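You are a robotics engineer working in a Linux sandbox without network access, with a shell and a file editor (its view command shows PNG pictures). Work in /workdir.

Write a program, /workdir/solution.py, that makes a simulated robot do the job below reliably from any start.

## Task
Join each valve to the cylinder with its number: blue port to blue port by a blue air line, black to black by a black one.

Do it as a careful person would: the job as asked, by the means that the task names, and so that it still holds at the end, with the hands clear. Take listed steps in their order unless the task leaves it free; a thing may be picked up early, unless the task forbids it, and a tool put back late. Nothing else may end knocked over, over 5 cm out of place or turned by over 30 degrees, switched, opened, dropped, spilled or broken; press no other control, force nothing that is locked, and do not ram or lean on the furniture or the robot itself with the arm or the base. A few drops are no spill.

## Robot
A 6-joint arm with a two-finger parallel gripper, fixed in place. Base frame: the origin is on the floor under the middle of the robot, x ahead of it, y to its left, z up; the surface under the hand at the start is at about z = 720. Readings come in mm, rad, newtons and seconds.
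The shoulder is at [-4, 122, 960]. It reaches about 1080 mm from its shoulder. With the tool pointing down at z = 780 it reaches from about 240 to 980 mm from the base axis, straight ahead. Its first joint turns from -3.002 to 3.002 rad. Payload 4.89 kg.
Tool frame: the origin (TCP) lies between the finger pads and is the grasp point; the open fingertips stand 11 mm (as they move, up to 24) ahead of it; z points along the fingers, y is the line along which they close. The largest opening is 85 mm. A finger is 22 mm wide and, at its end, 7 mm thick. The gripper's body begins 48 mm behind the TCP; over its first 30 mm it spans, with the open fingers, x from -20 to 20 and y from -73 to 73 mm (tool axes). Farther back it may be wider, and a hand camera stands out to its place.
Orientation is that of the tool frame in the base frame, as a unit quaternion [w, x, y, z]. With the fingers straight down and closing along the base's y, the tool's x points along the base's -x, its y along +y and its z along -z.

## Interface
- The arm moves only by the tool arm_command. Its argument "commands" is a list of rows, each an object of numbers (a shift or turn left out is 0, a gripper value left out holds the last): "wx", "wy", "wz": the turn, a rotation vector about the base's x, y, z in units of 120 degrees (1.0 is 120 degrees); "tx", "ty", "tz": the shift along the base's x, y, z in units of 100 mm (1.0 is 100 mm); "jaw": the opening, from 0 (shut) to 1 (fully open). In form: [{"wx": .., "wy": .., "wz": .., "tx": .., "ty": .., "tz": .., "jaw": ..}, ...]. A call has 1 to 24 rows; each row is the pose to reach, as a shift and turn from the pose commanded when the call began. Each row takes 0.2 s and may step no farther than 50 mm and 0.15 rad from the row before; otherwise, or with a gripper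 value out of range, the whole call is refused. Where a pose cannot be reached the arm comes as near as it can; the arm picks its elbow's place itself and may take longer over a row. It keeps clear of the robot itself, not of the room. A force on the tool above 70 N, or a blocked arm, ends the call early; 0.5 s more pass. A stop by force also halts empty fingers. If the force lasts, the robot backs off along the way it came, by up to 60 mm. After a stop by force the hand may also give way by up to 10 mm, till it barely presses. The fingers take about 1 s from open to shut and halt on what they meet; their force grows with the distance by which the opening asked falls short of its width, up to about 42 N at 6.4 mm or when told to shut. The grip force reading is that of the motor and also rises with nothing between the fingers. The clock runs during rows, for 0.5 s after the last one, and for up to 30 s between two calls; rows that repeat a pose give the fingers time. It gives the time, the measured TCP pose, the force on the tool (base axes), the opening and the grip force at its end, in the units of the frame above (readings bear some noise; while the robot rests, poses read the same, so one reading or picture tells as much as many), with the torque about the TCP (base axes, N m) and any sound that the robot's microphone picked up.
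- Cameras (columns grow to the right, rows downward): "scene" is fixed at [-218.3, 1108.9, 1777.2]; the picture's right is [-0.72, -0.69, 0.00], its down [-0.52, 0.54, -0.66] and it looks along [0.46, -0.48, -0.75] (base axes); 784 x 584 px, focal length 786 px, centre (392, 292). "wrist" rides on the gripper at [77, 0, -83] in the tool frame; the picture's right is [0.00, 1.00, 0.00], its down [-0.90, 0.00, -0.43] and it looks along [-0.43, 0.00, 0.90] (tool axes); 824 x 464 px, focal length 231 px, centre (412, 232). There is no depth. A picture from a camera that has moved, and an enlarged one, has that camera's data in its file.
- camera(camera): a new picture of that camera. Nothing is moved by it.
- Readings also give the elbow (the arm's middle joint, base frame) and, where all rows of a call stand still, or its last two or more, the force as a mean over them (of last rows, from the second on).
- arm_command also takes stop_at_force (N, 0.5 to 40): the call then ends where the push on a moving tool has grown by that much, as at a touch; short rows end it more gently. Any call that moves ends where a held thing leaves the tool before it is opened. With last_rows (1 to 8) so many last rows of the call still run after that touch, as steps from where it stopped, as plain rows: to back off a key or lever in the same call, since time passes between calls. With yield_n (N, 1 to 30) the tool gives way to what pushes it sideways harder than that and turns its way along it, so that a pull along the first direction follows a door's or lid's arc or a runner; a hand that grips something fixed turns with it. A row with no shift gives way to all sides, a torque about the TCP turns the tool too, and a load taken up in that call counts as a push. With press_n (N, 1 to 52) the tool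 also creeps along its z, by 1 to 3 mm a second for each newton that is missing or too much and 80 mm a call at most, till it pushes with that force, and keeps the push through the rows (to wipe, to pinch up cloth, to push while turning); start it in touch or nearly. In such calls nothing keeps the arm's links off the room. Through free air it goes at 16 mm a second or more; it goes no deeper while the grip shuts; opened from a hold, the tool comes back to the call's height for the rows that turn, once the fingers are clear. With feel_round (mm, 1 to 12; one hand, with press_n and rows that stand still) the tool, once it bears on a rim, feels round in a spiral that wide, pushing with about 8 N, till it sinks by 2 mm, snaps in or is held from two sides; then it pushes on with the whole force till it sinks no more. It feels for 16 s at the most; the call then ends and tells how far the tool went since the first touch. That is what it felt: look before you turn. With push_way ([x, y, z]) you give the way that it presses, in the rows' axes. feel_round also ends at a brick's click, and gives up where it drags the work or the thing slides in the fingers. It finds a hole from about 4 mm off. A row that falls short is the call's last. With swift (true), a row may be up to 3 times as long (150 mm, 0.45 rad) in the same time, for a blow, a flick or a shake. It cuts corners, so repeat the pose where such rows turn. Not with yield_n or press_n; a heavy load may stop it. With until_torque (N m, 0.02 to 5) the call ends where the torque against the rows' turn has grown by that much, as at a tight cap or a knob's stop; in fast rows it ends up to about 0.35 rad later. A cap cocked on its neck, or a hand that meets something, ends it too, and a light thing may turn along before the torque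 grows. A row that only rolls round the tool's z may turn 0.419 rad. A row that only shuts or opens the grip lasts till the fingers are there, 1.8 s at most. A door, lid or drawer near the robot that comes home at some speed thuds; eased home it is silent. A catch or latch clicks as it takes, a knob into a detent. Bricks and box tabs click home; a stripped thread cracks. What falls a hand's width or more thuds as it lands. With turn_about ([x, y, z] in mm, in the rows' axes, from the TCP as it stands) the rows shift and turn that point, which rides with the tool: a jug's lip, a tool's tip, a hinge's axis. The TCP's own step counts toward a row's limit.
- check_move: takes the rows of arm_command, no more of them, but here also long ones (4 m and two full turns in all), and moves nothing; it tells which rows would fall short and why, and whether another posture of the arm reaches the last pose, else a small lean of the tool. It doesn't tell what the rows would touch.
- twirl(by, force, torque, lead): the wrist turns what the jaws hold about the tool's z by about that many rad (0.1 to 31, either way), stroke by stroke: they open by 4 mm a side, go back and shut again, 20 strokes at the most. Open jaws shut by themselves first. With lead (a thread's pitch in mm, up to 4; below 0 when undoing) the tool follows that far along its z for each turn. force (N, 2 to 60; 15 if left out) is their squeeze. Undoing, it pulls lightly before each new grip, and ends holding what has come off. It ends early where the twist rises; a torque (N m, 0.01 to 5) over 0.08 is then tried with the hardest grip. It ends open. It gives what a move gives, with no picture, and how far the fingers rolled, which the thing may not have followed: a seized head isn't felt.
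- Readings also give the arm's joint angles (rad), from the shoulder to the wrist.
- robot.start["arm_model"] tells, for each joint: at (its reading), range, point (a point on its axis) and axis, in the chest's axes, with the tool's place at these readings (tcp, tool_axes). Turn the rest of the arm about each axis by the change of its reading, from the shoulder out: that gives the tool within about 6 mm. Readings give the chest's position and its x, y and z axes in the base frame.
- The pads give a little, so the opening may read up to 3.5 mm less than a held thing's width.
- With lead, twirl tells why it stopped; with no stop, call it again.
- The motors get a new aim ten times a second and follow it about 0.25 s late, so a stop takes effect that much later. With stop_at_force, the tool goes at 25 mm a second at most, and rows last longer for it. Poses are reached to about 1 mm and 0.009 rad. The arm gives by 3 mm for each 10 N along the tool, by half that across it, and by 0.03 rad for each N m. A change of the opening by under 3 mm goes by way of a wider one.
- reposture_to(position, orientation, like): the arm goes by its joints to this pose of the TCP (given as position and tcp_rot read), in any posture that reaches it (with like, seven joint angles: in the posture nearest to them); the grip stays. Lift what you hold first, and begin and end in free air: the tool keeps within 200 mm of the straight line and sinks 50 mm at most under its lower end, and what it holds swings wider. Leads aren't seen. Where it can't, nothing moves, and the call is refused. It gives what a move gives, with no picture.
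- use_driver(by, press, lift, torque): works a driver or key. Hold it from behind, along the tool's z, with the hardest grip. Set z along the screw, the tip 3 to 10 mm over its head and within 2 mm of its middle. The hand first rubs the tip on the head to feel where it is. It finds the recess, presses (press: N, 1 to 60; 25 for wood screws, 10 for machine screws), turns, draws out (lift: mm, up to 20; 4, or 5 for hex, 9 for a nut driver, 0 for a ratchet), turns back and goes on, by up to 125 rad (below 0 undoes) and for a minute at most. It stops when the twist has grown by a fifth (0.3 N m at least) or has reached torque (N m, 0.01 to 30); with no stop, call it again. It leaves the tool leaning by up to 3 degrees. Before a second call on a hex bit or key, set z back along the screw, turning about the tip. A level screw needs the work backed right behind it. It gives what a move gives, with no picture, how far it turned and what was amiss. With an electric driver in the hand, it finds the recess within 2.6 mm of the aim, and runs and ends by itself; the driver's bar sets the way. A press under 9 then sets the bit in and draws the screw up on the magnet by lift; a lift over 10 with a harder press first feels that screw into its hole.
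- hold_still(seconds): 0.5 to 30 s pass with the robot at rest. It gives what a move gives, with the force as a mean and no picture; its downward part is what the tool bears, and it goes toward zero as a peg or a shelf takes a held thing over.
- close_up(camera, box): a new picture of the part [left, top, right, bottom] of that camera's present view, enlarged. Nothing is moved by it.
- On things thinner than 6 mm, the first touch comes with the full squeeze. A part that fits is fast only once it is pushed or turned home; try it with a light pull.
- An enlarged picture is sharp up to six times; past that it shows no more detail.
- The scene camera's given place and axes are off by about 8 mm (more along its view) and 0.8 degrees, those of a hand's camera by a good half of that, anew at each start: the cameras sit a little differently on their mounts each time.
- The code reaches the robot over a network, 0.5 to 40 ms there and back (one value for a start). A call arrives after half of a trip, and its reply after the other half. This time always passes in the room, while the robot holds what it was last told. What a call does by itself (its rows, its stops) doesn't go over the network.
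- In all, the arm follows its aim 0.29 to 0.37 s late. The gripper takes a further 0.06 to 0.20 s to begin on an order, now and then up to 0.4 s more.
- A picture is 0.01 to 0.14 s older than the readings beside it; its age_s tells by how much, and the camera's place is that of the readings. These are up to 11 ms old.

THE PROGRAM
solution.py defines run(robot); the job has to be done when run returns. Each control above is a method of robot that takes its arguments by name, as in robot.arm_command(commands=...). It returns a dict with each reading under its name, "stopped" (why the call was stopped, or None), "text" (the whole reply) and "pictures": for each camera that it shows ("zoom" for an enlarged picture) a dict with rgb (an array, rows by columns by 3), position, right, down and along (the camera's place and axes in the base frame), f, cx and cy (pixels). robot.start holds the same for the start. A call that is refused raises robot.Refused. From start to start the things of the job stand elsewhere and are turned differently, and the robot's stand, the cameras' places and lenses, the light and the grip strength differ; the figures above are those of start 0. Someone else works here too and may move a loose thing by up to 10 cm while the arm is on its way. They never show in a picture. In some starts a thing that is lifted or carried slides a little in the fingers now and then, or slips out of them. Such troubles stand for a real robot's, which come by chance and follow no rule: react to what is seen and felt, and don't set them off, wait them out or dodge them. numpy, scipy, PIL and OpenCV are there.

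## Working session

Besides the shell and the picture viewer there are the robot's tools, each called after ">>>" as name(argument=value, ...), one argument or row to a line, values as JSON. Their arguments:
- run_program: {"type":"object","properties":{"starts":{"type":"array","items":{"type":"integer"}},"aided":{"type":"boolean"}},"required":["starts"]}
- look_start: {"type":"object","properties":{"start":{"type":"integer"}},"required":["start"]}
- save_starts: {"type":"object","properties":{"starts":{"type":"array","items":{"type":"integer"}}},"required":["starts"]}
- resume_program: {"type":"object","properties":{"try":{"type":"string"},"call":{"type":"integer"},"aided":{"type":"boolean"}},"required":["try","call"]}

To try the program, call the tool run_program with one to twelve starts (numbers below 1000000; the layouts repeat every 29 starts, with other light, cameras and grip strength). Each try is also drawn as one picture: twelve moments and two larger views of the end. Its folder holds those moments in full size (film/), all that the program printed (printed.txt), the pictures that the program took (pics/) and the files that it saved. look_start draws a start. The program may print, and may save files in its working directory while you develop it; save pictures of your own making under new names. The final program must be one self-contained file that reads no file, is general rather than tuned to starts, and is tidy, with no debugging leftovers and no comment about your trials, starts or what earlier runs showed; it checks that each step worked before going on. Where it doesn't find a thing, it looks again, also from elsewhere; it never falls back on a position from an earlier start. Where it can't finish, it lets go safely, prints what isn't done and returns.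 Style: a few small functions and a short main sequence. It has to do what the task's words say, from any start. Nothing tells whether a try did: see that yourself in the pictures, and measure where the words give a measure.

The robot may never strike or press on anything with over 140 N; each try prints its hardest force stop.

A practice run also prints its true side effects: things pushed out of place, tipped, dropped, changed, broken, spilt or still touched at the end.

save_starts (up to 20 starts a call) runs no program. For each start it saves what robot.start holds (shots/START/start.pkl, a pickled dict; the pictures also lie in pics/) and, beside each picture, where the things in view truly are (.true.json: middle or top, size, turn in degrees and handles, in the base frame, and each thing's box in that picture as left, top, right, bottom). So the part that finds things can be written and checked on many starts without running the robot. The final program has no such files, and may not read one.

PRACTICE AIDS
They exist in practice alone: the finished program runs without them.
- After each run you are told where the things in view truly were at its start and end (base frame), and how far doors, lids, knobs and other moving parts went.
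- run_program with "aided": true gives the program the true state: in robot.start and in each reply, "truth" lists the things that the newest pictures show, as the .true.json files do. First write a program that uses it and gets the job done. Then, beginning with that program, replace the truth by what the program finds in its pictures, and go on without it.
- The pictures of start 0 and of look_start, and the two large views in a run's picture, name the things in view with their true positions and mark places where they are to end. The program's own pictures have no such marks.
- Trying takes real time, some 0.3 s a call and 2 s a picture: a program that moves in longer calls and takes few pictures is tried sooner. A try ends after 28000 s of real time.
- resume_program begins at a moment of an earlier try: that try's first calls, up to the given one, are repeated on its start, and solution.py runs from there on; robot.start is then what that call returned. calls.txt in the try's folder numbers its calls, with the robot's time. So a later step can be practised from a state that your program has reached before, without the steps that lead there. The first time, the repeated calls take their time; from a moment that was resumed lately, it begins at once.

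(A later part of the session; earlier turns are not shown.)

```bash
cd /workdir && cat src/c_see.py src/d_hose.py src/e_pile.py
```

```text
# ---------------------------------------------------------------- couplings

@dataclass
class Coupling:
    centre: np.ndarray      # the middle of the body
    axis: np.ndarray        # towards the stem
    clarity: float = 0.0    # how well the pictures show its outline

    def at(self, along):
        return self.centre + np.multiply.outer(along, self.axis)

    def distance(self, points, rear, front):
        """How far these points are from a stretch of the axis."""
        along = np.clip((points - self.centre) @ self.axis, rear, front)
        return np.linalg.norm(points - self.at(along), axis=-1)

    def settled(self):
        """The coupling laid flat on the table, unless it is plainly raised."""
        if self.centre[2] > TABLE + BODY_RADIUS + 2 or abs(self.axis[2]) > 0.14:
            return self
        return replace(self, centre=at_height(self.centre, TABLE + BODY_RADIUS), axis=heading(bearing(self.axis)))


def table_colour(pictures):
    pixels = np.concatenate([picture.rgb[::4, ::4].reshape(-1, 3) for picture in pictures])
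    pixels = pixels[(pixels[:, 0] > 1.08 * pixels[:, 2]) & (pixels[:, 0] < 1.6 * pixels[:, 2])]
    return np.median(pixels[pixels[:, 1] >= np.percentile(pixels[:, 1], 30)], axis=0)


@dataclass
class View(Picture):
    """A picture prepared for one colour of line."""
    layers: np.ndarray      # red, green and blue as log shades of the table, and how much a pixel has the colour
    relief: np.ndarray      # stands out by about 1 on a hose of the colour


def prepared(pictures, colour, table):
    views = []
    for picture in pictures:
        shade = cv2.GaussianBlur(picture.rgb, (0, 0), 0.6) / table
        log = np.log(shade + 0.12)
        blue = np.clip(((shade[..., 2] - shade[..., 0]) / (shade[..., 2] + 0.15) - 0.2) / 0.3, 0, 1)
        black = np.clip((0.72 - shade.mean(axis=2)) / 0.3, 0, 1) * (1 - blue)
        share, relief = (blue, log[..., 2] - log[..., 0]) if colour == "blue" else (black, -log.max(axis=2))
        views.append(View(picture.rgb, picture.camera, picture.focal, picture.centre, np.dstack([log, share]), np.dstack([np.minimum(1.5 * share, 1), relief / 0.3])))
    return views


def coupling_outline():
    """Points on a coupling's edges.

    Columns: along the axis, sideways, towards the camera if that is behind the point, the same if
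    it is ahead, the step across the edge (along, sideways), and whether that step leaves the colour.
    """
    rows = []
    depth = lambda radius, side: np.sqrt(radius ** 2 - side ** 2)
    for side in np.linspace(-5.4, 5.4, 9):
        rows += [(BAND_REAR, side, depth(7.1, side), depth(7.1, side), 1, 0, 1),
                 (BAND_FRONT, side, depth(7.1, side), depth(7.1, side), -1, 0, 1)]
    for side in np.linspace(-3.2, 3.2, 6):
        rows.append((BODY_REAR, side, depth(4.5, side), depth(BODY_RADIUS, side), -1, 0, 1))
    for side in np.linspace(-1.8, 1.8, 3):
        rows += [(BODY_FRONT, side, depth(BODY_RADIUS, side), depth(STEM_RADIUS, side), 1, 0, 1),
                 (STEM_END, side, depth(2.8, side), -depth(2.8, side), 1, 0, 0),
                 (CONE_END, side / 2, depth(HOSE_RADIUS, side / 2), depth(3.2, side / 2), 1, 0, 1)]
    for sign in (-1, 1):
        rows += [(BODY_REAR, sign * 5.6, -4.2, 4.2, -1, 0, 1), (BODY_FRONT, sign * 5.0, 4.9, -4.9, 1, 0, 1)]
        rows += [(along, sign * BODY_RADIUS, 0, 0, 0, sign, 1) for along in np.linspace(-10, 5, 7)]
        rows += [(along, sign * STEM_RADIUS, 0, 0, 0, sign, 0) for along in np.linspace(16, 22.5, 5)]
        rows += [(along, sign * (6.06 + 0.13 * along), 0, 0, 0, sign, 0) for along in np.linspace(-21, -15, 4)]
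    return np.array(rows)


OUTLINE = coupling_outline()


def outline_match(view, centres, axes, width):
    """How well a view shows a coupling at each of these poses, from 0 to 1."""
    along, side, behind, ahead, step_along, step_side, coloured = OUTLINE.T
    sight = view.camera.position - centres
    sideways = unit(np.cross(axes, sight))
    towards = np.cross(sideways, axes)
    height = np.where((sight * axes).sum(axis=1)[:, None] > along, ahead, behind)
    axes, sideways, towards = axes[:, None], sideways[:, None], towards[:, None]
    points = centres[:, None] + along[:, None] * axes + side[:, None] * sideways + height[..., None] * towards
    step = width * (step_along[:, None] * axes + step_side[:, None] * sideways)
    change = view.sample(points - step, view.layers) - view.sample(points + step, view.layers)
    contrast = np.tanh(np.linalg.norm(change[..., :3], axis=2) / 0.6)
    return (np.where(coloured, (contrast + change[..., 3]) / 2, contrast) * view.sees(points)).mean(axis=1)


def fit_coupling(views, guess, shifts, turns, widths, tries=60):
    """The coupling near the guess that the views show best.

    `shifts` and `turns` list the vectors by which its middle and its axis may well be off,
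    `widths` over how many mm the edges are judged, round by round.
    """
    freedom = np.array([[*shift, 0, 0, 0] for shift in shifts] + [[0, 0, 0, *turn] for turn in turns])
    random = np.random.default_rng(0)
    mean, spread = np.zeros(len(freedom)), np.eye(len(freedom))
    for step in widths:
        trials = np.vstack([mean, random.multivariate_normal(mean, spread, tries * len(freedom))])
        change = trials @ freedom
        centres, axes = guess.centre + change[:, :3], unit(guess.axis + change[:, 3:])
        score = np.mean([outline_match(view, centres, axes, step) for view in views], axis=0)
        best = np.argsort(0.002 * (trials ** 2).sum(axis=1) - score)[:6 * len(freedom)]
        mean, spread = trials[best].mean(axis=0), 1.3 * np.cov(trials[best].T) + 0.08 * spread
    return Coupling(centres[best[0]], axes[best[0]], score[best[0]])


def fit_lying(views, guess, reach):
    """Fit a coupling that lies on the table; several views also tell its height and slope."""
    sideways = unit(np.cross(UP, guess.axis))
    shifts, turns = [reach * guess.axis, reach * sideways], [0.06 * reach * sideways]
    if len(views) > 1:
        shifts, turns = shifts + [1.5 * UP], turns + [0.08 * UP]
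    return fit_coupling(views, guess, shifts, turns, np.geomspace(1.2, 0.6, 6))


def refit(fit, views, guess, normal):
    """The better fit: near the guess, or after a wide search in the plane with this normal."""
    square = np.cross(normal, guess.axis)
    rough = fit_coupling(views, guess, [6 * guess.axis, 4 * square], [0.4 * square], [1.4], tries=2500)
    return max(fit(guess), fit(rough), key=lambda coupling: coupling.clarity)


def fused(views, points):
    """The colour's layer at these points, in each view that sees them (else nan)."""
    return np.array([np.where(view.sees(points), view.sample(points, view.layers)[..., 3], np.nan) for view in views])


def mean_seen(layers):
    return np.nansum(layers, axis=0) / np.maximum(np.isfinite(layers).sum(axis=0), 1)


def resting_poses():
    """Offsets and axes of couplings that lie flat around a point, or stand on their stems."""
    poses = []
    for way, pitch in itertools.product(heading(np.arange(24) * np.pi / 12), np.array([0, 20, 45]) * DEG):
        lift = max(0.0, STEM_END * np.sin(pitch) + STEM_RADIUS - BODY_RADIUS)
        poses += [(along * way + lift * UP, way * np.cos(pitch) - UP * np.sin(pitch)) for along in (-1, 1, 3, 5)]
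    return np.moveaxis(poses, 1, 0)


def find_couplings(views, grid, region):
    """All couplings of the views' colour that rest on this region of the table."""
    points = grid.points() + UP * BODY_RADIUS
    body = mean_seen(fused(views, points)).astype(np.float32)
    blob = cv2.filter2D(body, -1, annulus(0, 6, 18, grid.scale) - 0.7 * annulus(12, 18, 18, grid.scale))
    offsets, axes = resting_poses()
    couplings = []
    for row, column in peaks(blob * region, int(9 * grid.scale), 0.3, 20):
        point = points[row, column]
        seeing = [view for view in views if view.sees(point + 20 * axes).all()]
        if len(seeing) < 2 or any(other.distance(point, CONE_END, STEM_END) < 8 for other in couplings):
            continue
        score = np.mean([outline_match(view, point + offsets, axes, 1.4) for view in seeing], axis=0)
        if score.max() > 0.2:
            found = fit_lying(seeing, Coupling(point + offsets[score.argmax()], axes[score.argmax()]), 1.5)
            if found.clarity > 0.32 and all(np.linalg.norm(found.centre - other.centre) > 11 for other in couplings):
                couplings.append(found.settled())
    return couplings
# ---------------------------------------------------------------- hoses

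HOSE_LENGTH, HOSE_STEP = 398.0, 5.0
HOSE_TURNS = np.array(list(itertools.product([0, 0.06, -0.06, 0.15, -0.15, 0.28, -0.28, 0.44, -0.44],
                                             [0, 0.09, -0.09, 0.24, -0.24])))


@dataclass
class Line:
    ends: tuple             # two couplings; the second is None where the hose was lost from sight
    hose: np.ndarray        # points along its middle, from the first end to the second
    score: float
    lead: float = 0.0

    @property
    def points(self):
        """Points along the hose and its couplings."""
        first, last = [[] if end is None else end.at(np.arange(CONE_END + 4, STEM_END, 4)) for end in self.ends]
        return np.array([*first[::-1], *self.hose, *last])


def hose_match(views, points, ways):
    """How well the views show a hose through these points in these directions, up to 1."""
    total, count = np.zeros(len(points)), np.zeros(len(points))
    for view in views:
        seen = view.sees(points)
        if seen.any():
            side = unit(np.cross(ways[seen], view.camera.position - points[seen]))
            share, relief = view.sample(points[seen] + np.multiply.outer([-3.6, -0.9, 0.9, 3.6], side), view.relief).T
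            edges = np.tanh(relief[:, 1:3].min(axis=1, keepdims=True) - relief[:, [0, 3]])
            total[seen] += (0.6 * edges.max(axis=1) + 0.4 * edges.min(axis=1)) * share[:, 1:3].mean(axis=1)
            count += seen
    return total / (count + 0.3)


def best_per_cell(keys, most):
    """Indices of the first `most` rows of each kind."""
    codes = np.floor(keys).astype(np.int64) @ 1021 ** np.arange(keys.shape[1])
    order = np.argsort(codes, kind="stable")
    rank = np.arange(len(order)) - np.searchsorted(codes[order], codes[order])
    return np.sort(order[rank < most])


def follow_hose(views, start):
    """A beam search along the hose to past its middle. For each step: points, directions, scores, forerunners."""
    points, ways, scores, recent = start.at([CONE_END]), -start.axis[None], np.zeros(1), np.ones(1)
    steps = [(points, ways, scores, [0])]
    for length in np.arange(0, 0.68 * HOSE_LENGTH, HOSE_STEP):
        side = unit(np.cross(ways, UP + 0.01 * X))
        turned = unit(ways[:, None] + HOSE_TURNS @ np.stack([side, np.cross(side, ways)], axis=1)).reshape(-1, 3)
        before = np.repeat(np.arange(len(points)), len(HOSE_TURNS))
        reached = points[before] + HOSE_STEP * turned
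        match = hose_match(views, reached - turned, turned)
        stiffness = 1.2 if length == 0 or abs(length - HOSE_LENGTH / 2) < 40 else 5.0
        bending = np.tile(stiffness * (HOSE_TURNS ** 2).sum(axis=1), len(points))
        total = scores[before] + match - bending - 0.004 * np.clip(np.abs(reached[:, 2] - TABLE - HOSE_RADIUS), 0, 12)
        lately = 0.7 * recent[before] + 0.3 * match
        keep = np.argsort(-total)
        keep = keep[lately[keep] > 0.12]
        keep = keep[best_per_cell(np.column_stack([reached[keep] / 1.5, turned[keep] / 0.2]), 1)]
        keep = keep[best_per_cell(np.column_stack([reached[keep] / 8, turned[keep] / 0.5]), 3)]
        keep = keep[np.argsort(-lately[keep] - 0.04 * total[keep])[:130]]
        if not len(keep):
            break
        points, ways, scores, recent = reached[keep], turned[keep], total[keep], lately[keep]
        steps.append((points, ways, scores, before[keep]))
    return steps


def course(steps, count, index):
    """The points that led to this one, back to the coupling."""
    for points, _, _, before in steps[count::-1]:
        yield points[index]
        index = before[index]


def line_between(ends, searches):
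    """The best hose of the right length in which the searches from two couplings meet, or None."""
    tips = []
    for steps in searches:
        rows = [np.column_stack([*step[:3], np.full(len(step[0]), count), np.arange(len(step[0]))])
                for count, step in enumerate(steps) if count * HOSE_STEP > 0.28 * HOSE_LENGTH]
        tips.append(np.concatenate([np.zeros((0, 9)), *rows]))
    close = cKDTree(tips[0][:, :3]).sparse_distance_matrix(cKDTree(tips[1][:, :3]), 3.0, output_type="ndarray")
    one, other = tips[0][close["i"]], tips[1][close["j"]]
    gap, way = other[:, :3] - one[:, :3], one[:, 3:6]
    ahead, counts = (gap * way).sum(axis=1), one[:, 7] + other[:, 7]
    excess = counts * HOSE_STEP + ahead - HOSE_LENGTH
    kink = ((way + other[:, 3:6]) ** 2).sum(axis=1)
    worth = (one[:, 6] + other[:, 6] - 5 * kink - (close["v"] ** 2 - ahead ** 2) / 3 - (excess / 6) ** 2) / counts
    if not (worth > 0.2).any():
        return None
    halves = [list(course(steps, *tip[worth.argmax(), 7:].astype(int))) for steps, tip in zip(searches, (one, other))]
    return Line(ends, np.array(halves[0][::-1] + halves[1][1:]), worth.max())


def pairings(indices, options):
    """All ways to pair off these indices by the options, leaving any of them out."""
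    if not indices:
        yield []
        return
    first, rest = indices[0], indices[1:]
    yield from pairings(rest, options)
    for other in rest:
        if (first, other) in options:
            for pairs in pairings([index for index in rest if index != other], options):
                yield [(first, other), *pairs]


def crossings(line, other):
    """How far the line lies above the other one, at each place where they cross."""
    own, others = line.points, other.points
    distance, nearest = cKDTree(others[:, :2]).query(own[:, :2])
    places, count = ndimage.label(distance < 3.5)
    return [np.mean((own[:, 2] - others[nearest, 2])[places == place + 1]) for place in range(count)]


def loose_line(end, steps):
    """The hose behind a coupling for as far as it is plain to see, or None if it has none."""
    count = np.argmax([scores.max() - 0.35 * count for count, (_, _, scores, _) in enumerate(steps)])
    scores = steps[count][2]
    return Line((end, None), np.array(list(course(steps, count, scores.argmax()))[::-1]), scores.max() / count) if count > 10 else None


def find_lines(views, couplings):
    """The lines that these couplings belong to; a whole line gets its lead over the best pairing without it."""
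    searches = [follow_hose(views, coupling) for coupling in couplings]
    options = {(i, k): line_between((couplings[i], couplings[k]), (searches[i], searches[k]))
               for i, k in itertools.combinations(range(len(couplings)), 2)}
    options = {pair: line for pair, line in options.items() if line is not None and line.score > 0.3}
    shared = {(one, other): np.mean(cKDTree(options[one].hose).query(options[other].hose)[0] < 3)
              for one, other in itertools.combinations(options, 2)}

    def worth(pairs):
        return sum(options[pair].score - 0.2 for pair in pairs) - 0.6 * sum(map(shared.get, itertools.combinations(pairs, 2)))

    ranked = sorted(pairings(list(range(len(couplings))), options), key=worth, reverse=True)
    best = ranked[0]
    lines = [replace(options[pair], lead=worth(best) - worth(next(pairs for pairs in ranked if pair not in pairs))) for pair in best]
    single = [loose_line(couplings[i], searches[i]) for i in range(len(couplings)) if not any(i in pair for pair in best)]
    return lines + [line for line in single if line is not None]
# ---------------------------------------------------------------- the pile of lines

TALL = 58.0     # the height taken for anything on the table that is neither a line nor a block

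# Where the camera aims (towards the robot, away from the blocks) and the hand's tilt in degrees.
PILE_VIEWS = [(150, 170, -8), (0, 190, -16), (-150, 170, -8), (-150, 370, 16), (0, 340, 22), (150, 370, 16)]
CLEAR_VIEW = [206, 24, 618, 256]    # the part of the hand camera's picture above the fingers


@dataclass
class Pile:
    """The loose lines of one colour and what lies around them."""
    lines: list
    grid: Grid
    fixed: np.ndarray       # the height over the table of all that must not be touched
    hoses: np.ndarray       # where hoses lie on the table
    room: np.ndarray        # how far it is to the table's edge or to a fixed thing

    @property
    def couplings(self):
        return [end for line in self.lines for end in line.ends if end is not None]

    def burden(self, line):
        """At how many places this line lies under another one; a doubtful place counts half."""
        heights = [height for other in self.lines if other is not line for height in crossings(line, other)]
        return np.clip(0.5 - np.array(heights) / 4, 0, 1).sum()


def map_table(views, grid, bench):
    """An empty pile with its maps. The grid's rows run towards the robot."""
    points = grid.points()
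    bare = np.zeros(grid.shape, bool)
    for view in views:
        red, green, blue, _ = np.moveaxis(cv2.GaussianBlur(view.sample(points, view.layers), (0, 0), 1.2), 2, 0)
        bare |= view.sees(points) & (np.abs(blue - red) < 0.07) & (np.abs(green - red) < 0.05) & (np.abs(green) < 0.45)
    disc = lambda radius: (annulus(0, radius, radius, grid.scale) > 0).astype(np.uint8)
    bare = cv2.morphologyEx(bare.astype(np.uint8), cv2.MORPH_OPEN, disc(3))
    tall = cv2.morphologyEx(1 - bare, cv2.MORPH_OPEN, disc(14)) > 0
    edge = np.nonzero(bare.mean(axis=1) > 0.3)[0].max() - 3
    tall[edge:] = True
    room = ndimage.distance_transform_edt(~tall) / grid.scale
    tall[edge:] = False
    fixed = np.zeros(grid.shape)
    fixed[tall] = np.minimum(TALL, bench.relief(points[tall]))
    for key in bench.plugged:
        fixed[np.linalg.norm((points - bench.ports[key])[..., :2], axis=2) < 10] = bench.ports[key][2] + SEAT - CONE_END - TABLE
    return Pile([], grid, fixed, mean_seen(fused(views, points + UP * HOSE_RADIUS)) > 0.6, room)


def photograph_pile(arm, bench, outward):
    pictures = []
    for across, out, tilt in PILE_VIEWS:
        target = at_height(bench.centre + across * bench.across + out * outward, TABLE)
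        arm.move(arm.viewpoint(target, 390, bearing(-outward), tilt * DEG), jaw=JAW_SPAN, settle=0)
        pictures.append(arm.zoom(CLEAR_VIEW))
    return pictures


def photograph_around(arm, target, yaws, tilt):
    pictures = []
    for yaw in yaws:
        arm.move(arm.viewpoint(target, 380, yaw, tilt), jaw=JAW_SPAN, settle=0)
        pictures.append(arm.zoom(CLEAR_VIEW))
    return pictures


def read_pile(views, bench, outward, anchors=()):
    """The lines on one side of the blocks; `anchors` are plugged couplings whose hoses may lead there."""
    grid = Grid.around(at_height(bench.centre + 290 * outward, TABLE), bench.along, bench.across, (640, 700), 1.0)
    pile = map_table(views, grid, bench)
    open_table = (ndimage.minimum_filter(pile.fixed, 15) == 0) & ((grid.points() - bench.centre) @ outward > 60)
    couplings = find_couplings(views, grid, open_table)
    lines = find_lines(views, couplings[:10] + list(anchors))
    return replace(pile, lines=[line for line in lines if all(line.ends[0] is not anchor for anchor in anchors)])
```

```bash
cd /workdir && cat src/f_plan.py src/h_main.py
```

```text
# ---------------------------------------------------------------- where the hand fits

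PAD_HALF_WIDTH, PAD_END = 11.0, 23.4
OPENING = 24.0
FLAT = 32 * DEG     # the least angle between fingers and coupling at which the hand clears the table
REACH = 260.0       # how far from its port a line's loose end can lie


@functools.cache
def hand_points(opening):
    """Points all over the hand, in the tool's axes; the gap between the pads counts as part of it."""
    half = opening / 2
    boxes = [(-PAD_HALF_WIDTH, PAD_HALF_WIDTH, half + 7, -14, PAD_END, 2), (-9, 9, half + 13.5, -16, 16, 3),
             (-13, 13, half + 28, -40, -18, 5), (-20, 20, 55, -60, -40, 7), (-20, 20, 68, -85, -60, 7),
             (-37, 37, 42, -240, -88, 10), (-53, -31, 17, -121, -85, 6), (37, 97, 14, -117, -85, 6)]
    span = lambda low, high, step: np.linspace(low, high, int((high - low) / step) + 2)
    points = []
    for low, high, width, back, front, step in boxes:
        block = np.stack(np.meshgrid(span(low, high, step), span(-width, width, step), span(back, front, step)), axis=-1)
        skin = np.ones(block.shape[:3], bool)
        skin[1:-1, 1:-1, 1:-1] = False
        points.append(block[skin])
    return np.concatenate(points)


@functools.cache
def in_fingers(slant):
    """Where a lying coupling comes to sit in the tool's axes, if the fingers meet its axis at this angle."""
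    forward, up = np.array([np.sin(slant), 0, np.cos(slant)]), np.array([np.cos(slant), 0, -np.sin(slant)])
    pad = np.mgrid[-PAD_HALF_WIDTH:PAD_HALF_WIDTH:89j, 0:1, 0:PAD_END:95j].reshape(3, -1).T
    chord = pad[np.abs(pad @ up - (pad @ up).min() - 5.2) < 0.2]
    return Coupling(chord.mean(axis=0) + 2 * forward, forward)


def slant_of(held):
    return np.arctan2(held.axis[0], held.axis[2])


def holding(held, coupling, yaw):
    """The pose, with about this yaw, that brings a held coupling to the place of another one."""
    rough = attitude(yaw, np.arccos(-coupling.axis[2]) - slant_of(held))
    now = rough @ held.axis
    turn = np.cross(now, coupling.axis) / np.sinc(np.arccos(np.clip(now @ coupling.axis, -1, 1)) / np.pi)
    return Pose.placing(held.centre, coupling.centre, Rotation.from_rotvec(turn).as_matrix() @ rough)


@dataclass
class Grip:
    """A way to take a lying coupling. With a skew, the fingers turn it as they shut."""
    coupling: Coupling
    slant: float = FLAT
    skew: float = 0.0
    gap: float = OPENING
    cost: float = 0.0
    direct: bool = True     # whether it can go into its port as it is taken

    @property
    def opening(self):
        return round(self.gap + 25 * abs(self.skew))

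    @property
    def pose(self):
        yaw, rise = bearing(self.coupling.axis) + self.skew, self.coupling.axis[2]
        turned = Coupling(self.coupling.centre, heading(yaw) * np.sqrt(1 - rise ** 2) + rise * UP)
        return holding(in_fingers(self.slant), turned, yaw)


def clutter(arm, pile, grip, own):
    """A cost for what the hand meets when it comes down for this grip; `own` is the coupling to be taken."""
    pose = grip.pose
    if not all(arm.kinematics.reaches(pose.shifted(UP * lift)) for lift in (0, 45)):
        return np.inf
    points = pose.world(hand_points(grip.opening))
    points = points[points[:, 2] < TABLE + 90]
    height, fixed = points[:, 2] - TABLE, pile.grid.read(pile.fixed, points, 0)
    if height.min() < 0 or (height < fixed + 4)[fixed > 0].any():
        return np.inf
    cost = 0.0
    for other in pile.couplings:
        if other is not own:
            level = np.column_stack([points[:, :2], np.maximum(points[:, 2], other.centre[2])])
            room = min(other.distance(level, -8, 8).min() - BODY_RADIUS, other.distance(level, CONE_END, STEM_END - 2).min() - 4)
            cost += max(0.0, 1.5 - room) ** 2 / 2
    lowest = points[(height < 2 * HOSE_RADIUS + 1) & (grip.coupling.distance(points, -60, STEM_END) > BODY_RADIUS + 3)]
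    return cost + 12 * pile.grid.read(pile.hoses, lowest, 0).sum() / max(len(lowest), 20)


def best_grip(arm, bench, pile, coupling, key, trailing):
    """The cheapest way to take this coupling to a port, or None."""
    options = []
    jaws = [(0, OPENING, 0), (0, 17, 1.5), (15, OPENING, 1.2), (-15, OPENING, 1.2), (35, OPENING, 7), (-35, OPENING, 7)]
    for slant, (skew, gap, cost) in itertools.product([32, 40, 48, 55, 62, 76, 90, 105, 120], jaws):
        grip = Grip(coupling, slant * DEG, skew * DEG, gap)
        cost += clutter(arm, pile, grip, coupling)
        options.append(replace(grip, cost=cost + 6 + abs(slant - 76) / 60, direct=False))
        if slant < 60 and abs(skew) < 20:
            options.append(replace(grip, cost=cost + ((slant - 32) / 13) ** 2))
    for grip in sorted(options, key=lambda grip: grip.cost):
        if grip.cost < np.inf and (not grip.direct or plug_pose(arm, bench, in_fingers(grip.slant), key, trailing)):
            return grip
    return None


def staging_grip(arm, pile, coupling, held, tether):
    """A low grip at a free place near by, where a held coupling can be laid down and taken again."""
    places = pile.grid.points()[::15, ::15][pile.room[::15, ::15] > 40] + UP * BODY_RADIUS
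    yaws = np.arange(24) * np.pi / 12
    costs = np.linalg.norm(places - coupling.centre, axis=1)[:, None] / 70
    if tether is None:
        costs = costs + np.abs(wrap(yaws - bearing(coupling.axis))) / 0.7
    else:
        reach = np.linalg.norm((places - tether)[:, :2], axis=1)[:, None]
        costs = costs + np.abs(wrap(yaws - bearing(places - tether)[:, None])) / 0.6 + np.maximum(0, reach - REACH) / 10
    for index in np.argsort(costs, axis=None)[:2500]:
        place = Coupling(places[index // len(yaws)], heading(yaws[index % len(yaws)]))
        if pile.grid.read(pile.hoses, place.at(np.arange(-30.0, 36, 2)), 0).any():
            continue
        fits = lambda slant: all(clutter(arm, pile, Grip(place, slant, skew), coupling) < 0.5 for skew in (0, 0.2, -0.2))
        slant = next(filter(fits, (FLAT, 44 * DEG)), None)
        if slant and fits(slant_of(held)):
            return Grip(place, slant)
    raise Trouble("there is no free place to take the coupling anew")


def resting_place(pile, taken, port, outward):
    """Open table for the loose end of a line that is plugged into this port, away from the points `taken`."""
    places = pile.grid.points()[::8, ::8]
    free = cKDTree(np.array([port, *taken])[:, :2]).query(places[..., :2])[0]
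    offset = (places - port) * [1, 1, 0]
    reach = np.linalg.norm(offset, axis=2)
    worth = (np.minimum(pile.room[::8, ::8], 110) + np.minimum(free, 45) + 100 * (offset @ outward) / reach
             - np.maximum(0, reach - REACH) - 0.2 * np.maximum(0, REACH - reach))
    return places[np.unravel_index(worth.argmax(), worth.shape)]


def seated(port):
    return Coupling(port + SEAT * UP, -UP)


def arch(one, other):
    """Roughly where the hose runs between two plugged ports."""
    angle = np.linspace(0, np.pi, 30)[:, None]
    rise = np.sqrt(HOSE_LENGTH ** 2 - np.sum((one - other) ** 2)) * 0.4
    return one + (other - one) * (1 - np.cos(angle)) / 2 + UP * (SEAT - CONE_END + rise * np.sin(angle))


def hand_fits(arm, bench, pose, key):
    """Whether the hand keeps clear of the blocks and of the couplings in other ports."""
    hand = hand_points(14)
    points = pose.world(hand)
    floor = np.where(hand[:, 2] < -15, bench.roof(points) + 6, bench.ports[key][2] - 6)
    return (arm.kinematics.reaches(pose) and (points[:, 2] > floor).all()
            and all(seated(bench.ports[other]).distance(points, CONE_END + 4, 0).min() > BODY_RADIUS + 3
                    for other in bench.plugged - {key}))


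def plug_pose(arm, bench, held, key, trailing, side=np.zeros(3), failed=()):
    """The best pose that seats the held coupling in a port, or None.

    The hose runs to the point `trailing`, the hand comes in from `side`, and `failed` are yaws to avoid.
    """
    port, others = bench.ports[key], bench.plugged - {key, bench.mate(key)}
    hoses = np.reshape([arch(bench.ports[other], bench.ports[bench.mate(other)]) for other in others if other[0] == 0], (-1, 3))
    hand, yaw = hand_points(OPENING), arm.kinematics.angles(arm.pose)[0]
    best = np.inf, None
    for lean in np.arange(0, 360, 10) * DEG:
        pose = holding(held, seated(port), lean)
        if not all(hand_fits(arm, bench, pose.shifted(by), key) for by in (0, 18 * side + 22 * UP, 35 * side + 55 * UP)):
            continue
        cost = 0.6 * abs(arm.kinematics.angles(pose)[0] - yaw) + 3 * max(0.0, heading(lean) @ unit((trailing - port) * [1, 1, 0]) + 0.1)
        cost += 3 * np.exp(-(wrap(lean - np.array(failed)) / 0.7) ** 2).sum()
        if len(hoses):
            points = pose.world(hand[hand[:, 2] < -15])
            distance, nearest = cKDTree(points[:, :2]).query(hoses[:, :2], k=12)
            under = np.where(distance < 8, points[nearest, 2], np.inf).min(axis=1)
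            cost += np.clip((hoses[:, 2] - under) / 30, 0, 1) @ np.exp((port[2] + 40 - hoses[:, 2]) / 60)
            cost += 4 * np.exp(-(np.linalg.norm((hoses - pose.world(CAMERA_IN_TOOL))[:, :2], axis=1).min() / 40) ** 2)
        best = min(best, (cost, pose), key=lambda option: option[0])
    return best[1]
# ---------------------------------------------------------------- the job

class Job:
    """Plugs the lines in, one end after the other."""

    def __init__(self, arm, bench):
        self.arm, self.bench = arm, bench
        self.pile = None        # the last survey, for as long as it should hold
        self.load = None        # the held coupling, and where it can be put down
        self.picks = []         # where couplings were reached for
        self.rests = []         # where the present line's loose end was let down
        scene = Picture.of(arm.robot.start["pictures"]["scene"])
        areas = [Grid.around(at_height(bench.centre + side * 330 * bench.along, TABLE), bench.along, bench.across,
                             (340, 440), 1.0).points() for side in (1, -1)]
        blue = [np.mean((scene.sample(area, blueness(scene.rgb)) > 0.5) & scene.sees(area)) for area in areas]
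        self.outward = np.outer([1, -1] if blue[0] > blue[1] else [-1, 1], bench.along)

    def order(self):
        """The valves' ports: the inner colour first, and first those far from their pile."""
        keys = [(0, colour, place) for colour in (1, 0) for place in range(4)]
        return sorted(keys, key=lambda key: (-key[1], self.bench.ports[key] @ self.outward[key[1]]))

    def untouched(self, colour):
        """How many lines of this colour are in no port."""
        return sum(not {(0, colour, place), self.bench.mate((0, colour, place))} & self.bench.plugged for place in range(4))

    def failures(self, coupling):
        return sum(np.linalg.norm(coupling.centre - place) < 10 for place in self.picks)

    def survey(self, colour):
        views = prepared(photograph_pile(self.arm, self.bench, self.outward[colour]), COLOURS[colour], self.arm.table)
        return views, read_pile(views, self.bench, self.outward[colour])

    def pick(self, pile, grip, colour, tether=None):
        """Take a coupling so that it can be plugged in."""
        self.picks.append(grip.coupling.centre)
        log('take', round(grip.slant / DEG), round(grip.skew / DEG), grip.gap, grip.direct, grip.cost)
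        held = take(self.arm, grip, colour)
        if not (grip.direct and holds_coupling(self.arm)):
            grip = staging_grip(self.arm, pile, grip.coupling, held, tether)
            held = take_anew(self.arm, held, grip, colour)
        self.load = held, grip.coupling
        return held

    def let_go(self, colour):
        """Put down what the hand holds, and take the hand up."""
        load, self.load = self.load, None
        try:
            if load and self.arm.opening > 9:
                lay_down(self.arm, *load, colour)
        finally:
            withdraw(self.arm)

    def resting_place(self, pile, line, key):
        taken = [point for other in pile.lines if other is not line for point in other.points]
        self.rests.append(resting_place(pile, taken + self.rests, self.bench.ports[key], self.outward[key[1]]))
        log('rest', (self.rests[-1] - self.bench.centre) @ np.transpose([self.bench.across, self.bench.along]))
        return self.rests[-1]

    def plug(self, held, key, trailing, side=np.zeros(3)):
        plug(self.arm, self.bench, held, key, trailing, side)
        self.load = None
        withdraw(self.arm)

    def first_end(self, key):
        """Plug any line of the port's colour into this port, with its other end on open table."""
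        arm, bench, colour, port = self.arm, self.bench, key[1], self.bench.ports[key]
        pile, self.pile = self.pile or self.survey(colour)[1], None
        all_whole = sum(line.ends[1] is not None for line in pile.lines) >= self.untouched(colour)
        lane = port + REACH * self.outward[colour]
        options = []
        for line in pile.lines:
            cost = 8 * min(pile.burden(line), 2) + np.linalg.norm((line.points - lane)[:, :2], axis=1).min() / 40
            for end in line.ends if line.ends[1] else () if all_whole else line.ends[:1]:
                grip = best_grip(arm, bench, pile, end, key, lane)
                if grip:
                    options.append((cost + grip.cost + 10 * self.failures(end) - 4 * (line.ends[1] is None), grip, line))
        log('first', [round(float(o[0]), 1) for o in options])
        if not options:
            raise Trouble(f"no {COLOURS[colour]} line can be taken")
        _, grip, line = min(options, key=lambda option: option[0])
        held = self.pick(pile, grip, colour)
        rest = self.resting_place(pile, line, key)
        lay_out(arm, held, grip.coupling.centre, rest, port)
        self.plug(held, key, rest, unit((rest - port) * [1, 1, 0]))

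    def loose_end(self, key):
        """The pile, and in it the line that is plugged into this port, or None."""
        arm, bench, colour = self.arm, self.bench, key[1]
        views, pile = self.survey(colour)
        single = [line for line in pile.lines if line.ends[1] is None]
        single = [line for line in single if all(line.ends[0].clarity > other.ends[0].clarity - 0.08 for other in single)]
        whole = [line for line in pile.lines if line.ends[1] is not None]
        if len(single) == 1 and len(whole) == self.untouched(colour) and all(line.lead > 0.06 for line in whole):
            return pile, single[0]
        anchor = seated(bench.ports[key])
        target = anchor.centre + 70 * self.outward[colour] + 30 * UP
        pictures = photograph_around(arm, target, bearing(bench.across) + np.array([-90, -30, 30, 90]) * DEG, 12 * DEG)
        pile = read_pile(views + prepared(pictures, COLOURS[colour], arm.table), bench, self.outward[colour], [anchor])
        return pile, next((line for line in pile.lines if line.ends[1] is anchor and line.lead > 0.04), None)

    def second_end(self, key):
        """Plug in the line that comes from this port's mate. If its end can't be had, lay the line out anew."""
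        arm, bench, colour, mate = self.arm, self.bench, key[1], self.bench.mate(key)
        tether, self.pile = bench.ports[mate], None
        pile, line = self.loose_end(mate)
        grip = line and self.failures(line.ends[0]) < 2 and best_grip(arm, bench, pile, line.ends[0], key, tether)
        log('second', line and (line.ends[0].centre - bench.centre) @ np.transpose([bench.across, bench.along]), line and np.linalg.norm((line.ends[0].centre - tether)[:2]), bool(grip))
        if grip:
            held = self.pick(pile, grip, colour, tether)
            lead_over(arm, held, tether, bench.ports[key])
            self.plug(held, key, tether)
            rest = [other for other in pile.lines if other is not line]
            self.pile = replace(pile, lines=rest) if rest else None
        else:
            rest, spare = self.resting_place(pile, line, mate), self.resting_place(pile, line, mate)
            held = unplug(arm, bench, mate, rest)
            self.load = held, Coupling(spare + BODY_RADIUS * UP, -self.outward[colour])
            lay_out(arm, held, (rest + tether) / 2, rest, tether)
            self.plug(held, mate, rest, unit((rest - tether) * [1, 1, 0]))

    def join(self, valve):
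        """Join a valve's port to its cylinder's."""
        keys, self.rests = [valve, self.bench.mate(valve)], []
        for _ in range(10):
            free = [key for key in keys if key not in self.bench.plugged]
            if not free:
                return
            try:
                (self.first_end if len(free) == 2 else self.second_end)(free[0])
            except Trouble as trouble:
                log('TROUBLE', trouble)
                self.let_go(valve[1])
        if not set(keys) <= self.bench.plugged:
            raise Trouble("a line could not be plugged in")


def run(robot):
    arm = Arm(robot)
    job = Job(arm, measure_bench(arm))
    try:
        for valve in job.order():
            job.join(valve)
    except Trouble as trouble:
        print(trouble)
    final_pictures(arm, job.bench)
```

```bash
cd /workdir && cat src/g_act.py
```

```text
# ---------------------------------------------------------------- handling

OVER_ALL = TABLE + 260      # the hand passes over the plugged hoses at this height
CARRY = TABLE + 180         # a coupling is carried at this height
DANGLE = TABLE + 440        # held at this height, a line hangs free


def close_view(arm, guess, colour):
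    return prepared([arm.look_at(guess.at(np.array([CONE_END, STEM_END])), 16)], COLOURS[colour], arm.table)


def holds_coupling(arm):
    return 11.5 < arm.opening < 15.0


def ease(arm, *goals, limit=5.0, step=10.0):
    """Move slowly; False if more than `limit` newtons stopped the move."""
    return arm.move(*goals, step=step, settle=0, stop_at_force=limit)


def carry(arm, *goals, **options):
    """The same, with a coupling in the fingers."""
    arrived = ease(arm, *goals, **options)
    if arm.opening < 9:
        raise Trouble("the coupling slipped out of the fingers")
    return arrived


def rise(arm, height):
    """Take the hand straight up. Where a hose holds it back, step aside and try again."""
    for turn in np.array([180, 90, 270, 0, 135, 225]) * DEG:
        if arm.pose.position[2] > height - 2 or ease(arm, arm.pose.raised(height), limit=3.5):
            return
        lower = arm.pose.shifted(-15 * UP).raised(min(arm.pose.position[2], TABLE + 100))
        ease(arm, lower, lower.shifted(70 * heading(lower.angles()[0] + turn)), limit=3.5)
    raise Trouble("the hand is caught in a hose")


def withdraw(arm):
    """Open the fingers and take the hand up."""
    arm.set_jaw(OPENING + 2)
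    if arm.pose.position[2] < CARRY:
        ease(arm, arm.pose.shifted(-60 * arm.pose.axes[:, 2]), limit=3.5)
    rise(arm, OVER_ALL)


def check_hold(arm, held, colour):
    """Where the coupling sits in the fingers now."""
    pose = arm.pose
    guess, closing = Coupling(pose.world(held.centre), pose.axes @ held.axis), pose.axes[:, 1]
    views = close_view(arm, guess, colour)

    def fit(start):
        square = np.cross(start.axis, closing)
        return fit_coupling(views, start, [3 * start.axis, 2 * square, 0.5 * closing], [0.12 * square, 0.02 * closing],
                            np.geomspace(1.2, 0.3, 10))

    found = refit(fit, views, guess, closing)
    new = Coupling(pose.local(found.centre), found.axis @ pose.axes, found.clarity)
    log('hold', found.clarity, new.centre - held.centre, slant_of(new) / DEG, new.axis[1] / DEG, new.centre, arm.force)
    return new if found.clarity > 0.36 else replace(held, clarity=0.0)


def shut_on(arm, coupling):
    """Shut the fingers on a coupling; where it then sits in them."""
    arm.set_jaw(0)
    log('grip', arm.opening, arm.force)
    if arm.opening < 11.5:
        raise Trouble("the fingers missed the coupling")
    return Coupling(arm.pose.local(coupling.centre) * [1, 0, 1], unit((coupling.axis @ arm.pose.axes) * [1, 0, 1]))


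def take(arm, grip, colour):
    """Grip a coupling that lies on the table, after a last look at it."""
    arm.move(grip.pose.raised(OVER_ALL), grip.pose.shifted(UP * 42), jaw=grip.opening + 8)
    found = fit_lying(close_view(arm, grip.coupling, colour), grip.coupling, 3.0)
    log('hover', found.clarity, np.linalg.norm(found.centre - grip.coupling.centre))
    if found.clarity < 0.4:
        raise Trouble("the coupling is no longer where it lay")
    grip = replace(grip, coupling=found)
    arm.move(grip.pose.shifted(UP * 22), jaw=grip.opening, settle=0)
    arm.move(grip.pose, step=4, stop_at_force=6.0)
    return shut_on(arm, found)


def lay_down(arm, held, place, colour):
    """Bring the held coupling down onto this place on the table; how it sat in the fingers."""
    over = holding(held, place, bearing(place.axis))
    height = max(arm.pose.position[2], TABLE + 85)
    if not carry(arm, arm.pose.raised(height), over.raised(height), over.shifted(UP * 25), limit=7.0):
        raise Trouble("the coupling cannot be laid down")
    held = check_hold(arm, held, colour)
    carry(arm, holding(held, place, bearing(place.axis)).shifted(UP * 0.5), step=5, limit=4.0)
    return held


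def take_anew(arm, held, grip, colour):
    """Lay the held coupling down between the fingers and take it again with this lower grip."""
    slants = np.linspace(slant_of(lay_down(arm, held, grip.coupling, colour)), grip.slant, 6)
    arm.set_jaw(18)
    ease(arm, *[replace(grip, slant=slant).pose.shifted(UP) for slant in slants])
    views = close_view(arm, grip.coupling, colour)
    found = refit(lambda start: fit_lying(views, start, 2.0), views, grip.coupling, UP)
    log('caged', found.clarity, found.centre - grip.coupling.centre, wrap(bearing(found.axis) - bearing(grip.coupling.axis)) / DEG)
    if found.clarity < 0.4:
        raise Trouble("the coupling did not stay where it was laid")
    skew = wrap(bearing(grip.coupling.axis) - bearing(found.axis))
    arm.move(replace(grip, coupling=found, skew=skew - np.clip(skew, -0.3, 0.3)).pose, step=4, stop_at_force=6.0)
    held = check_hold(arm, shut_on(arm, found), colour)
    if not holds_coupling(arm) or not held.clarity or slant_of(held) > 56 * DEG:
        raise Trouble("the coupling is held askew")
    return held


def lay_out(arm, held, start, rest, port):
    """Lift the line over `start` until it hangs free, and let its other end down at `rest`."""
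    way = unit((port - rest) * [1, 1, 0])
    at = lambda place, z: holding(held, Coupling(at_height(place, z), unit(way - 0.45 * UP)), bearing(way))
    if not (carry(arm, arm.pose.raised(CARRY), at(start, DANGLE), at(rest + 15 * way, DANGLE), limit=7.0, step=15)
            and carry(arm, at(rest + 15 * way, DANGLE - 130))):
        raise Trouble("the line is caught")


def lead_over(arm, held, tether, port):
    """Lift a line's second end high enough for its hose to pass over the other couplings."""
    here = arm.pose.world(held.centre)
    middle = (here + port) / 2
    height = tether[2] + np.sqrt(max(REACH ** 2 - np.sum((middle - tether)[:2] ** 2), 130 ** 2))
    lean = arm.pose.angles()[0]
    if not carry(arm, arm.pose.shifted(UP * 70), holding(held, Coupling(at_height(middle, height), -UP), lean)):
        raise Trouble("the line is caught")


def push_home(arm, held, port):
    """Feel the coupling into the port below it; whether it snapped in at its full depth."""
    arm.command([{}] * 4, press_n=20, feel_round=3, push_way=[0, 0, -1])
    gap = arm.pose.world(held.centre) - seated(port).centre
    log('pressed', gap, arm.reading.get('heard'), str(arm.reading['stopped'])[17:50], arm.force, '' if 'snap' in arm.reading['text'] else repr(arm.reading['text'][:400]))
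    return "snap" in arm.reading["text"] and gap[2] < 2.5


def try_port(arm, held, key, port, lean, side):
    """Come down to the port from this side, which pushes hoses off it, and press the coupling in."""
    at = lambda offset: holding(held, seated(port + offset), lean)
    if not carry(arm, at(65 * side + UP * (CARRY - port[2] - SEAT))):
        raise Trouble("the line is caught")
    held = check_hold(arm, held, key[1])
    if carry(arm, at(18 * side + 22 * UP), at(22 * UP)):
        held = check_hold(arm, held, key[1])
        if carry(arm, at(17 * UP)) and push_home(arm, held, port):
            return True, held
        carry(arm, arm.pose.raised(at(22 * UP).position[2]), step=4, limit=25.0)
    rise(arm, CARRY - 30)
    return False, held


def plug(arm, bench, held, key, trailing, side):
    """Push the held coupling home in its port and let go. If it won't go in, come from other sides."""
    outside = bearing(bench.across) + np.pi * key[0]
    failed = []
    for side in [side, *heading(outside + np.array([0, 90, -90, 180]) * DEG)]:
        pose = plug_pose(arm, bench, held, key, trailing, side, failed)
        if pose is not None:
            failed.append(pose.angles()[0])
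            log('plug', key, round(wrap(failed[-1] - bearing(bench.across)) / DEG), side)
            done, held = try_port(arm, held, key, bench.ports[key], failed[-1], side)
            if done:
                bench.plugged.add(key)
                return
    raise Trouble("the coupling does not go into its port")


def grip_plugged(arm, bench, key, coupling, trailing):
    """Grip a coupling that stands in its port."""
    held = in_fingers(FLAT)
    pose = plug_pose(arm, bench, replace(held, centre=held.at(2.0)), key, trailing)
    if pose is None:
        raise Trouble("the hand does not fit at the port")
    pose = pose.shifted(coupling.centre - seated(bench.ports[key]).centre)
    back = pose.shifted(-60 * pose.axes[:, 2])
    arm.move(back.raised(OVER_ALL), jaw=OPENING + 4, settle=0)
    if not ease(arm, back, pose, limit=8.0):
        raise Trouble("the hand does not get to the plugged coupling")
    return shut_on(arm, coupling)


def unplug(arm, bench, key, trailing):
    held = grip_plugged(arm, bench, key, seated(bench.ports[key]), trailing)
    bench.plugged.discard(key)
    carry(arm, arm.pose.shifted(UP * 30), step=4, limit=25.0)
    return held
```

```bash
cd /workdir && cat dev/fin.py dev/t3.py dev/holds.py dev/off.py dev/at.py dev/mont.py; python3 dev/fin.py runs/014_start10; ls runs/014_start10 | head -80
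```

```text
exec(open('/workdir/dev/off.py').read())
run=sys.argv[1]; L,pl=pickle.load(open(f'{run}/final.pkl','rb'))
mont([np.ascontiguousarray(p.rgb[...,::-1].astype(np.uint8)) for p in undump(L)],'/workdir/dev/v.png',2,824)
exec(open('/workdir/dev/off.py').read())
import re
def vecs(l): return [np.array(x.split(),float) for x in re.findall(r'\[([-\d. ]+)\]',l)]
def hold_cases(run):
    arm,bench=setup(run); fs=sorted(glob.glob(run+'/pics/*zoom.json'))
    ts=np.array([float(l.split()[1]) for l in open(run+'/calls.txt') if 'close_up' in l and re.match(r'\d+ ',l)])
    out=[]; pend=[]
    for l in open(run+'/log.txt'):
        w=l.split()
        if w[1]=='survey': colour=w[4]
        if w[1]=='take': sl=float(w[2])
        if w[1]=='grip': prior=None; pend=[]
        if w[1]=='hold':
            v=vecs(l)
            if prior is None: prior=v[1]-v[0]
            n=int(fs[np.abs(ts-float(w[0])).argmin()].split('/')[-1][:3]); pend.append(dict(run=run,t=int(w[0]),n=n,colour=colour,prior=prior,slant=sl,vis=v[1],vs=float(l.split(']')[1].split()[0]),arm=arm))
        if w[1]=='plug': key=eval(l[l.index('('):l.index(')')+1])
        if w[1]=='pressed':
            for p in pend: p.update(key=key,ok='snap' in l)
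            out+=pend; pend=[]
    return out
def view_of(c):
    arm=c['arm']; p=zoompic(c['run'],c['n'],arm); d=json.load(open(f"{c['run']}/pics/{c['n']:03d}_zoom.json")); d['rgb']=p.rgb; raw=Picture.of(d).camera
    axes=raw.axes@arm.mount.axes.T; pose=Pose(raw.position-axes@arm.mount.position,axes)
    p=replace(p,camera=Pose(pose.local(p.camera.position),pose.axes.T@p.camera.axes))
    return prepared([p],c['colour'],arm.table)
ax=lambda s: np.array([np.sin(s*DEG),0,np.cos(s*DEG)])
if __name__=='__main__':
  np.set_printoptions(precision=0,formatter={'float':lambda x:f'{x:4.0f}'})
  for run in ('014_start10','014_start25'):
    for c in hold_cases('/workdir/runs/'+run):
      if c['slant']>50 or not(c['t']<480 or 700<c['t']<900): continue
      V=view_of(c); row=[]
      for wd in (0.3,0.15):
        sc=[]
        for s in c['slant']+np.arange(-9,10,3):
            a=ax(s); f=fit_coupling(V,Coupling(c['vis'],a),[1*a,1.5*np.cross(a,Y),.3*Y],[.01*Y],np.geomspace(.6,wd,7)); sc.append(f.clarity)
        row.append(1000*(np.array(sc)-max(sc)))
      print(run[-2:],c['t'],c['key'],c['ok'],c['slant'],c['vs'],*row)
exec(open('/workdir/dev/off.py').read())
import re
np.set_printoptions(precision=1,suppress=True,linewidth=200,formatter={'float':lambda x:f'{x:5.1f}'})
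def vecs(l): return [np.array(x.split(),float) for x in re.findall(r'\[([-\d. ]+)\]',l)]
for run in sys.argv[1:]:
    arm,bench=setup(run); print(run,arm.camera_error*[1,1,1,57,57,57]); H=[]; 
    for l in open(run+'/log.txt'):
        w=l.split()
        if w[1]=='take': sl=float(w[2])
        if w[1]=='grip': H=[]; prior=None; op=w[2]
        if w[1]=='hold':
            v=vecs(l); s=float(l.split(']')[1].split()[0])
            if prior is None: prior=v[1]-v[0]
            H.append((float(w[2]),v[1],s))
        if w[1]=='plug': key=l[l.index('('):l.index(')')+1]; lean=float(l.split(')')[1].split()[0])*DEG+bearing(bench.across)
        if w[1]=='pressed':
            v=vecs(l); c,h,s=H[-1]; A=attitude(lean,-s*DEG); true=h-v[0]@A
            print(w[0].rjust(4),key,op,'snap' if 'snap' in l else 'FAIL',f'F{v[1][2]:5.1f} slant {sl:.0f}',*[f'{x[2]:.1f}' for x in H[-2:]],f'cl {c:.2f}','vis-prior',*[(x[1]-prior)[[0,2]] for x in H[-2:]],'true-prior',(true-prior), 'gapz',v[0][2])
import sys,pickle,json,time,glob; sys.path.insert(0,'/workdir/dev')
exec('\n'.join(open(f).read() for f in sorted(glob.glob('/workdir/src/*.py'))))
from mont import mont
np.set_printoptions(precision=2,suppress=True,linewidth=200)
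def log(*a): print(*a)
def undump(L): return [Picture(cv2.imdecode(r,1).astype(np.float32),Pose(p,a),f,c) for r,p,a,f,c in L]
def setup(run):
    s=int(run.rstrip('/').split('start')[-1])%29
    class R: start=pickle.load(open(f'/workdir/shots/{s}/start.pkl','rb'))
    arm=Arm(R); ports,partner,arm.camera_error,arm.table=pickle.load(open(f'{run}/bench.pkl','rb'))
    return arm,Bench(ports,partner)
def load_survey(run,n):
    arm,bench=setup(run); L,colour,outward,anchors,bench.plugged=pickle.load(open(f'{run}/sv{n:02d}.pkl','rb'))
    return arm,bench,prepared(undump(L),colour,arm.table),outward,[Coupling(a,-UP) for a in anchors]
def zoompic(run,n,arm):
    f=f'{run}/pics/{n:03d}_zoom.json'; d=json.load(open(f)); d['rgb']=cv2.imread(f[:-4]+'png')[...,::-1]; return Picture.of(d).corrected(arm.camera_error)
import sys,glob,json,re
run=sys.argv[1]
fs=sorted(glob.glob(run+'/pics/*zoom.json'))
calls=[l.split() for l in open(run+'/calls.txt') if re.match(r'\d+ ',l)]
ts=[float(c[1]) for c in calls if c[3]=='close_up']
assert len(ts)==len(fs),(len(ts),len(fs))
for t in sys.argv[2:]:
    if '-' in t:
        a,b=map(float,t.split('-')); print(*[f[:-4]+'png' for f,x in zip(fs,ts) if a<=x<=b])
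    else: print(min(zip(fs,ts),key=lambda p:abs(p[1]-float(t)))[0][:-4]+'png')
import sys, numpy as np, cv2, pickle
def load(f):
    if f.endswith('.pkl'): return pickle.load(open(f,'rb'))[0]['rgb'][...,::-1].copy()
    return cv2.imread(f)
def mont(files,out,cols=2,w=824,label=True):
    ims=[]
    for f in files:
        i=load(f) if isinstance(f,str) else f
        i=cv2.resize(i,(w,int(i.shape[0]*w/i.shape[1])),interpolation=cv2.INTER_AREA)
        if label and isinstance(f,str): cv2.putText(i,f.split('/')[-1],(4,14),0,0.45,(0,255,255),1)
        ims.append(i)
    rows=[]
    for k in range(0,len(ims),cols):
        r=ims[k:k+cols]; h=max(i.shape[0] for i in r)
        row=np.zeros((h,w*cols,3),np.uint8)
        for j,i in enumerate(r): row[:i.shape[0],j*w:(j+1)*w]=i
        rows.append(row)
    cv2.imwrite(out,np.vstack(rows))
if __name__=='__main__':
    mont(sys.argv[3:],'/workdir/dev/v.png',int(sys.argv[1]),int(sys.argv[2]))
bench.pkl
calls.txt
film
film.png
final.pkl
log.txt
pics
printed.txt
sc01.jpg
sc02.jpg
sc03.jpg
sc04.jpg
sc05.jpg
sc06.jpg
sc07.jpg
sc08.jpg
sc09.jpg
sc10.jpg
sc11.jpg
sc12.jpg
sc13.jpg
sc14.jpg
sc15.jpg
sc16.jpg
solution.py
sv00.jpg
sv00.pkl
sv01.jpg
sv01.pkl
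sv02.jpg
sv02.pkl
sv03.jpg
sv03.pkl
sv04.jpg
sv04.pkl
sv05.jpg
sv05.pkl
sv06.jpg
sv06.pkl
sv07.jpg
sv07.pkl
sv08.jpg
sv08.pkl
sv09.jpg
sv09.pkl
```

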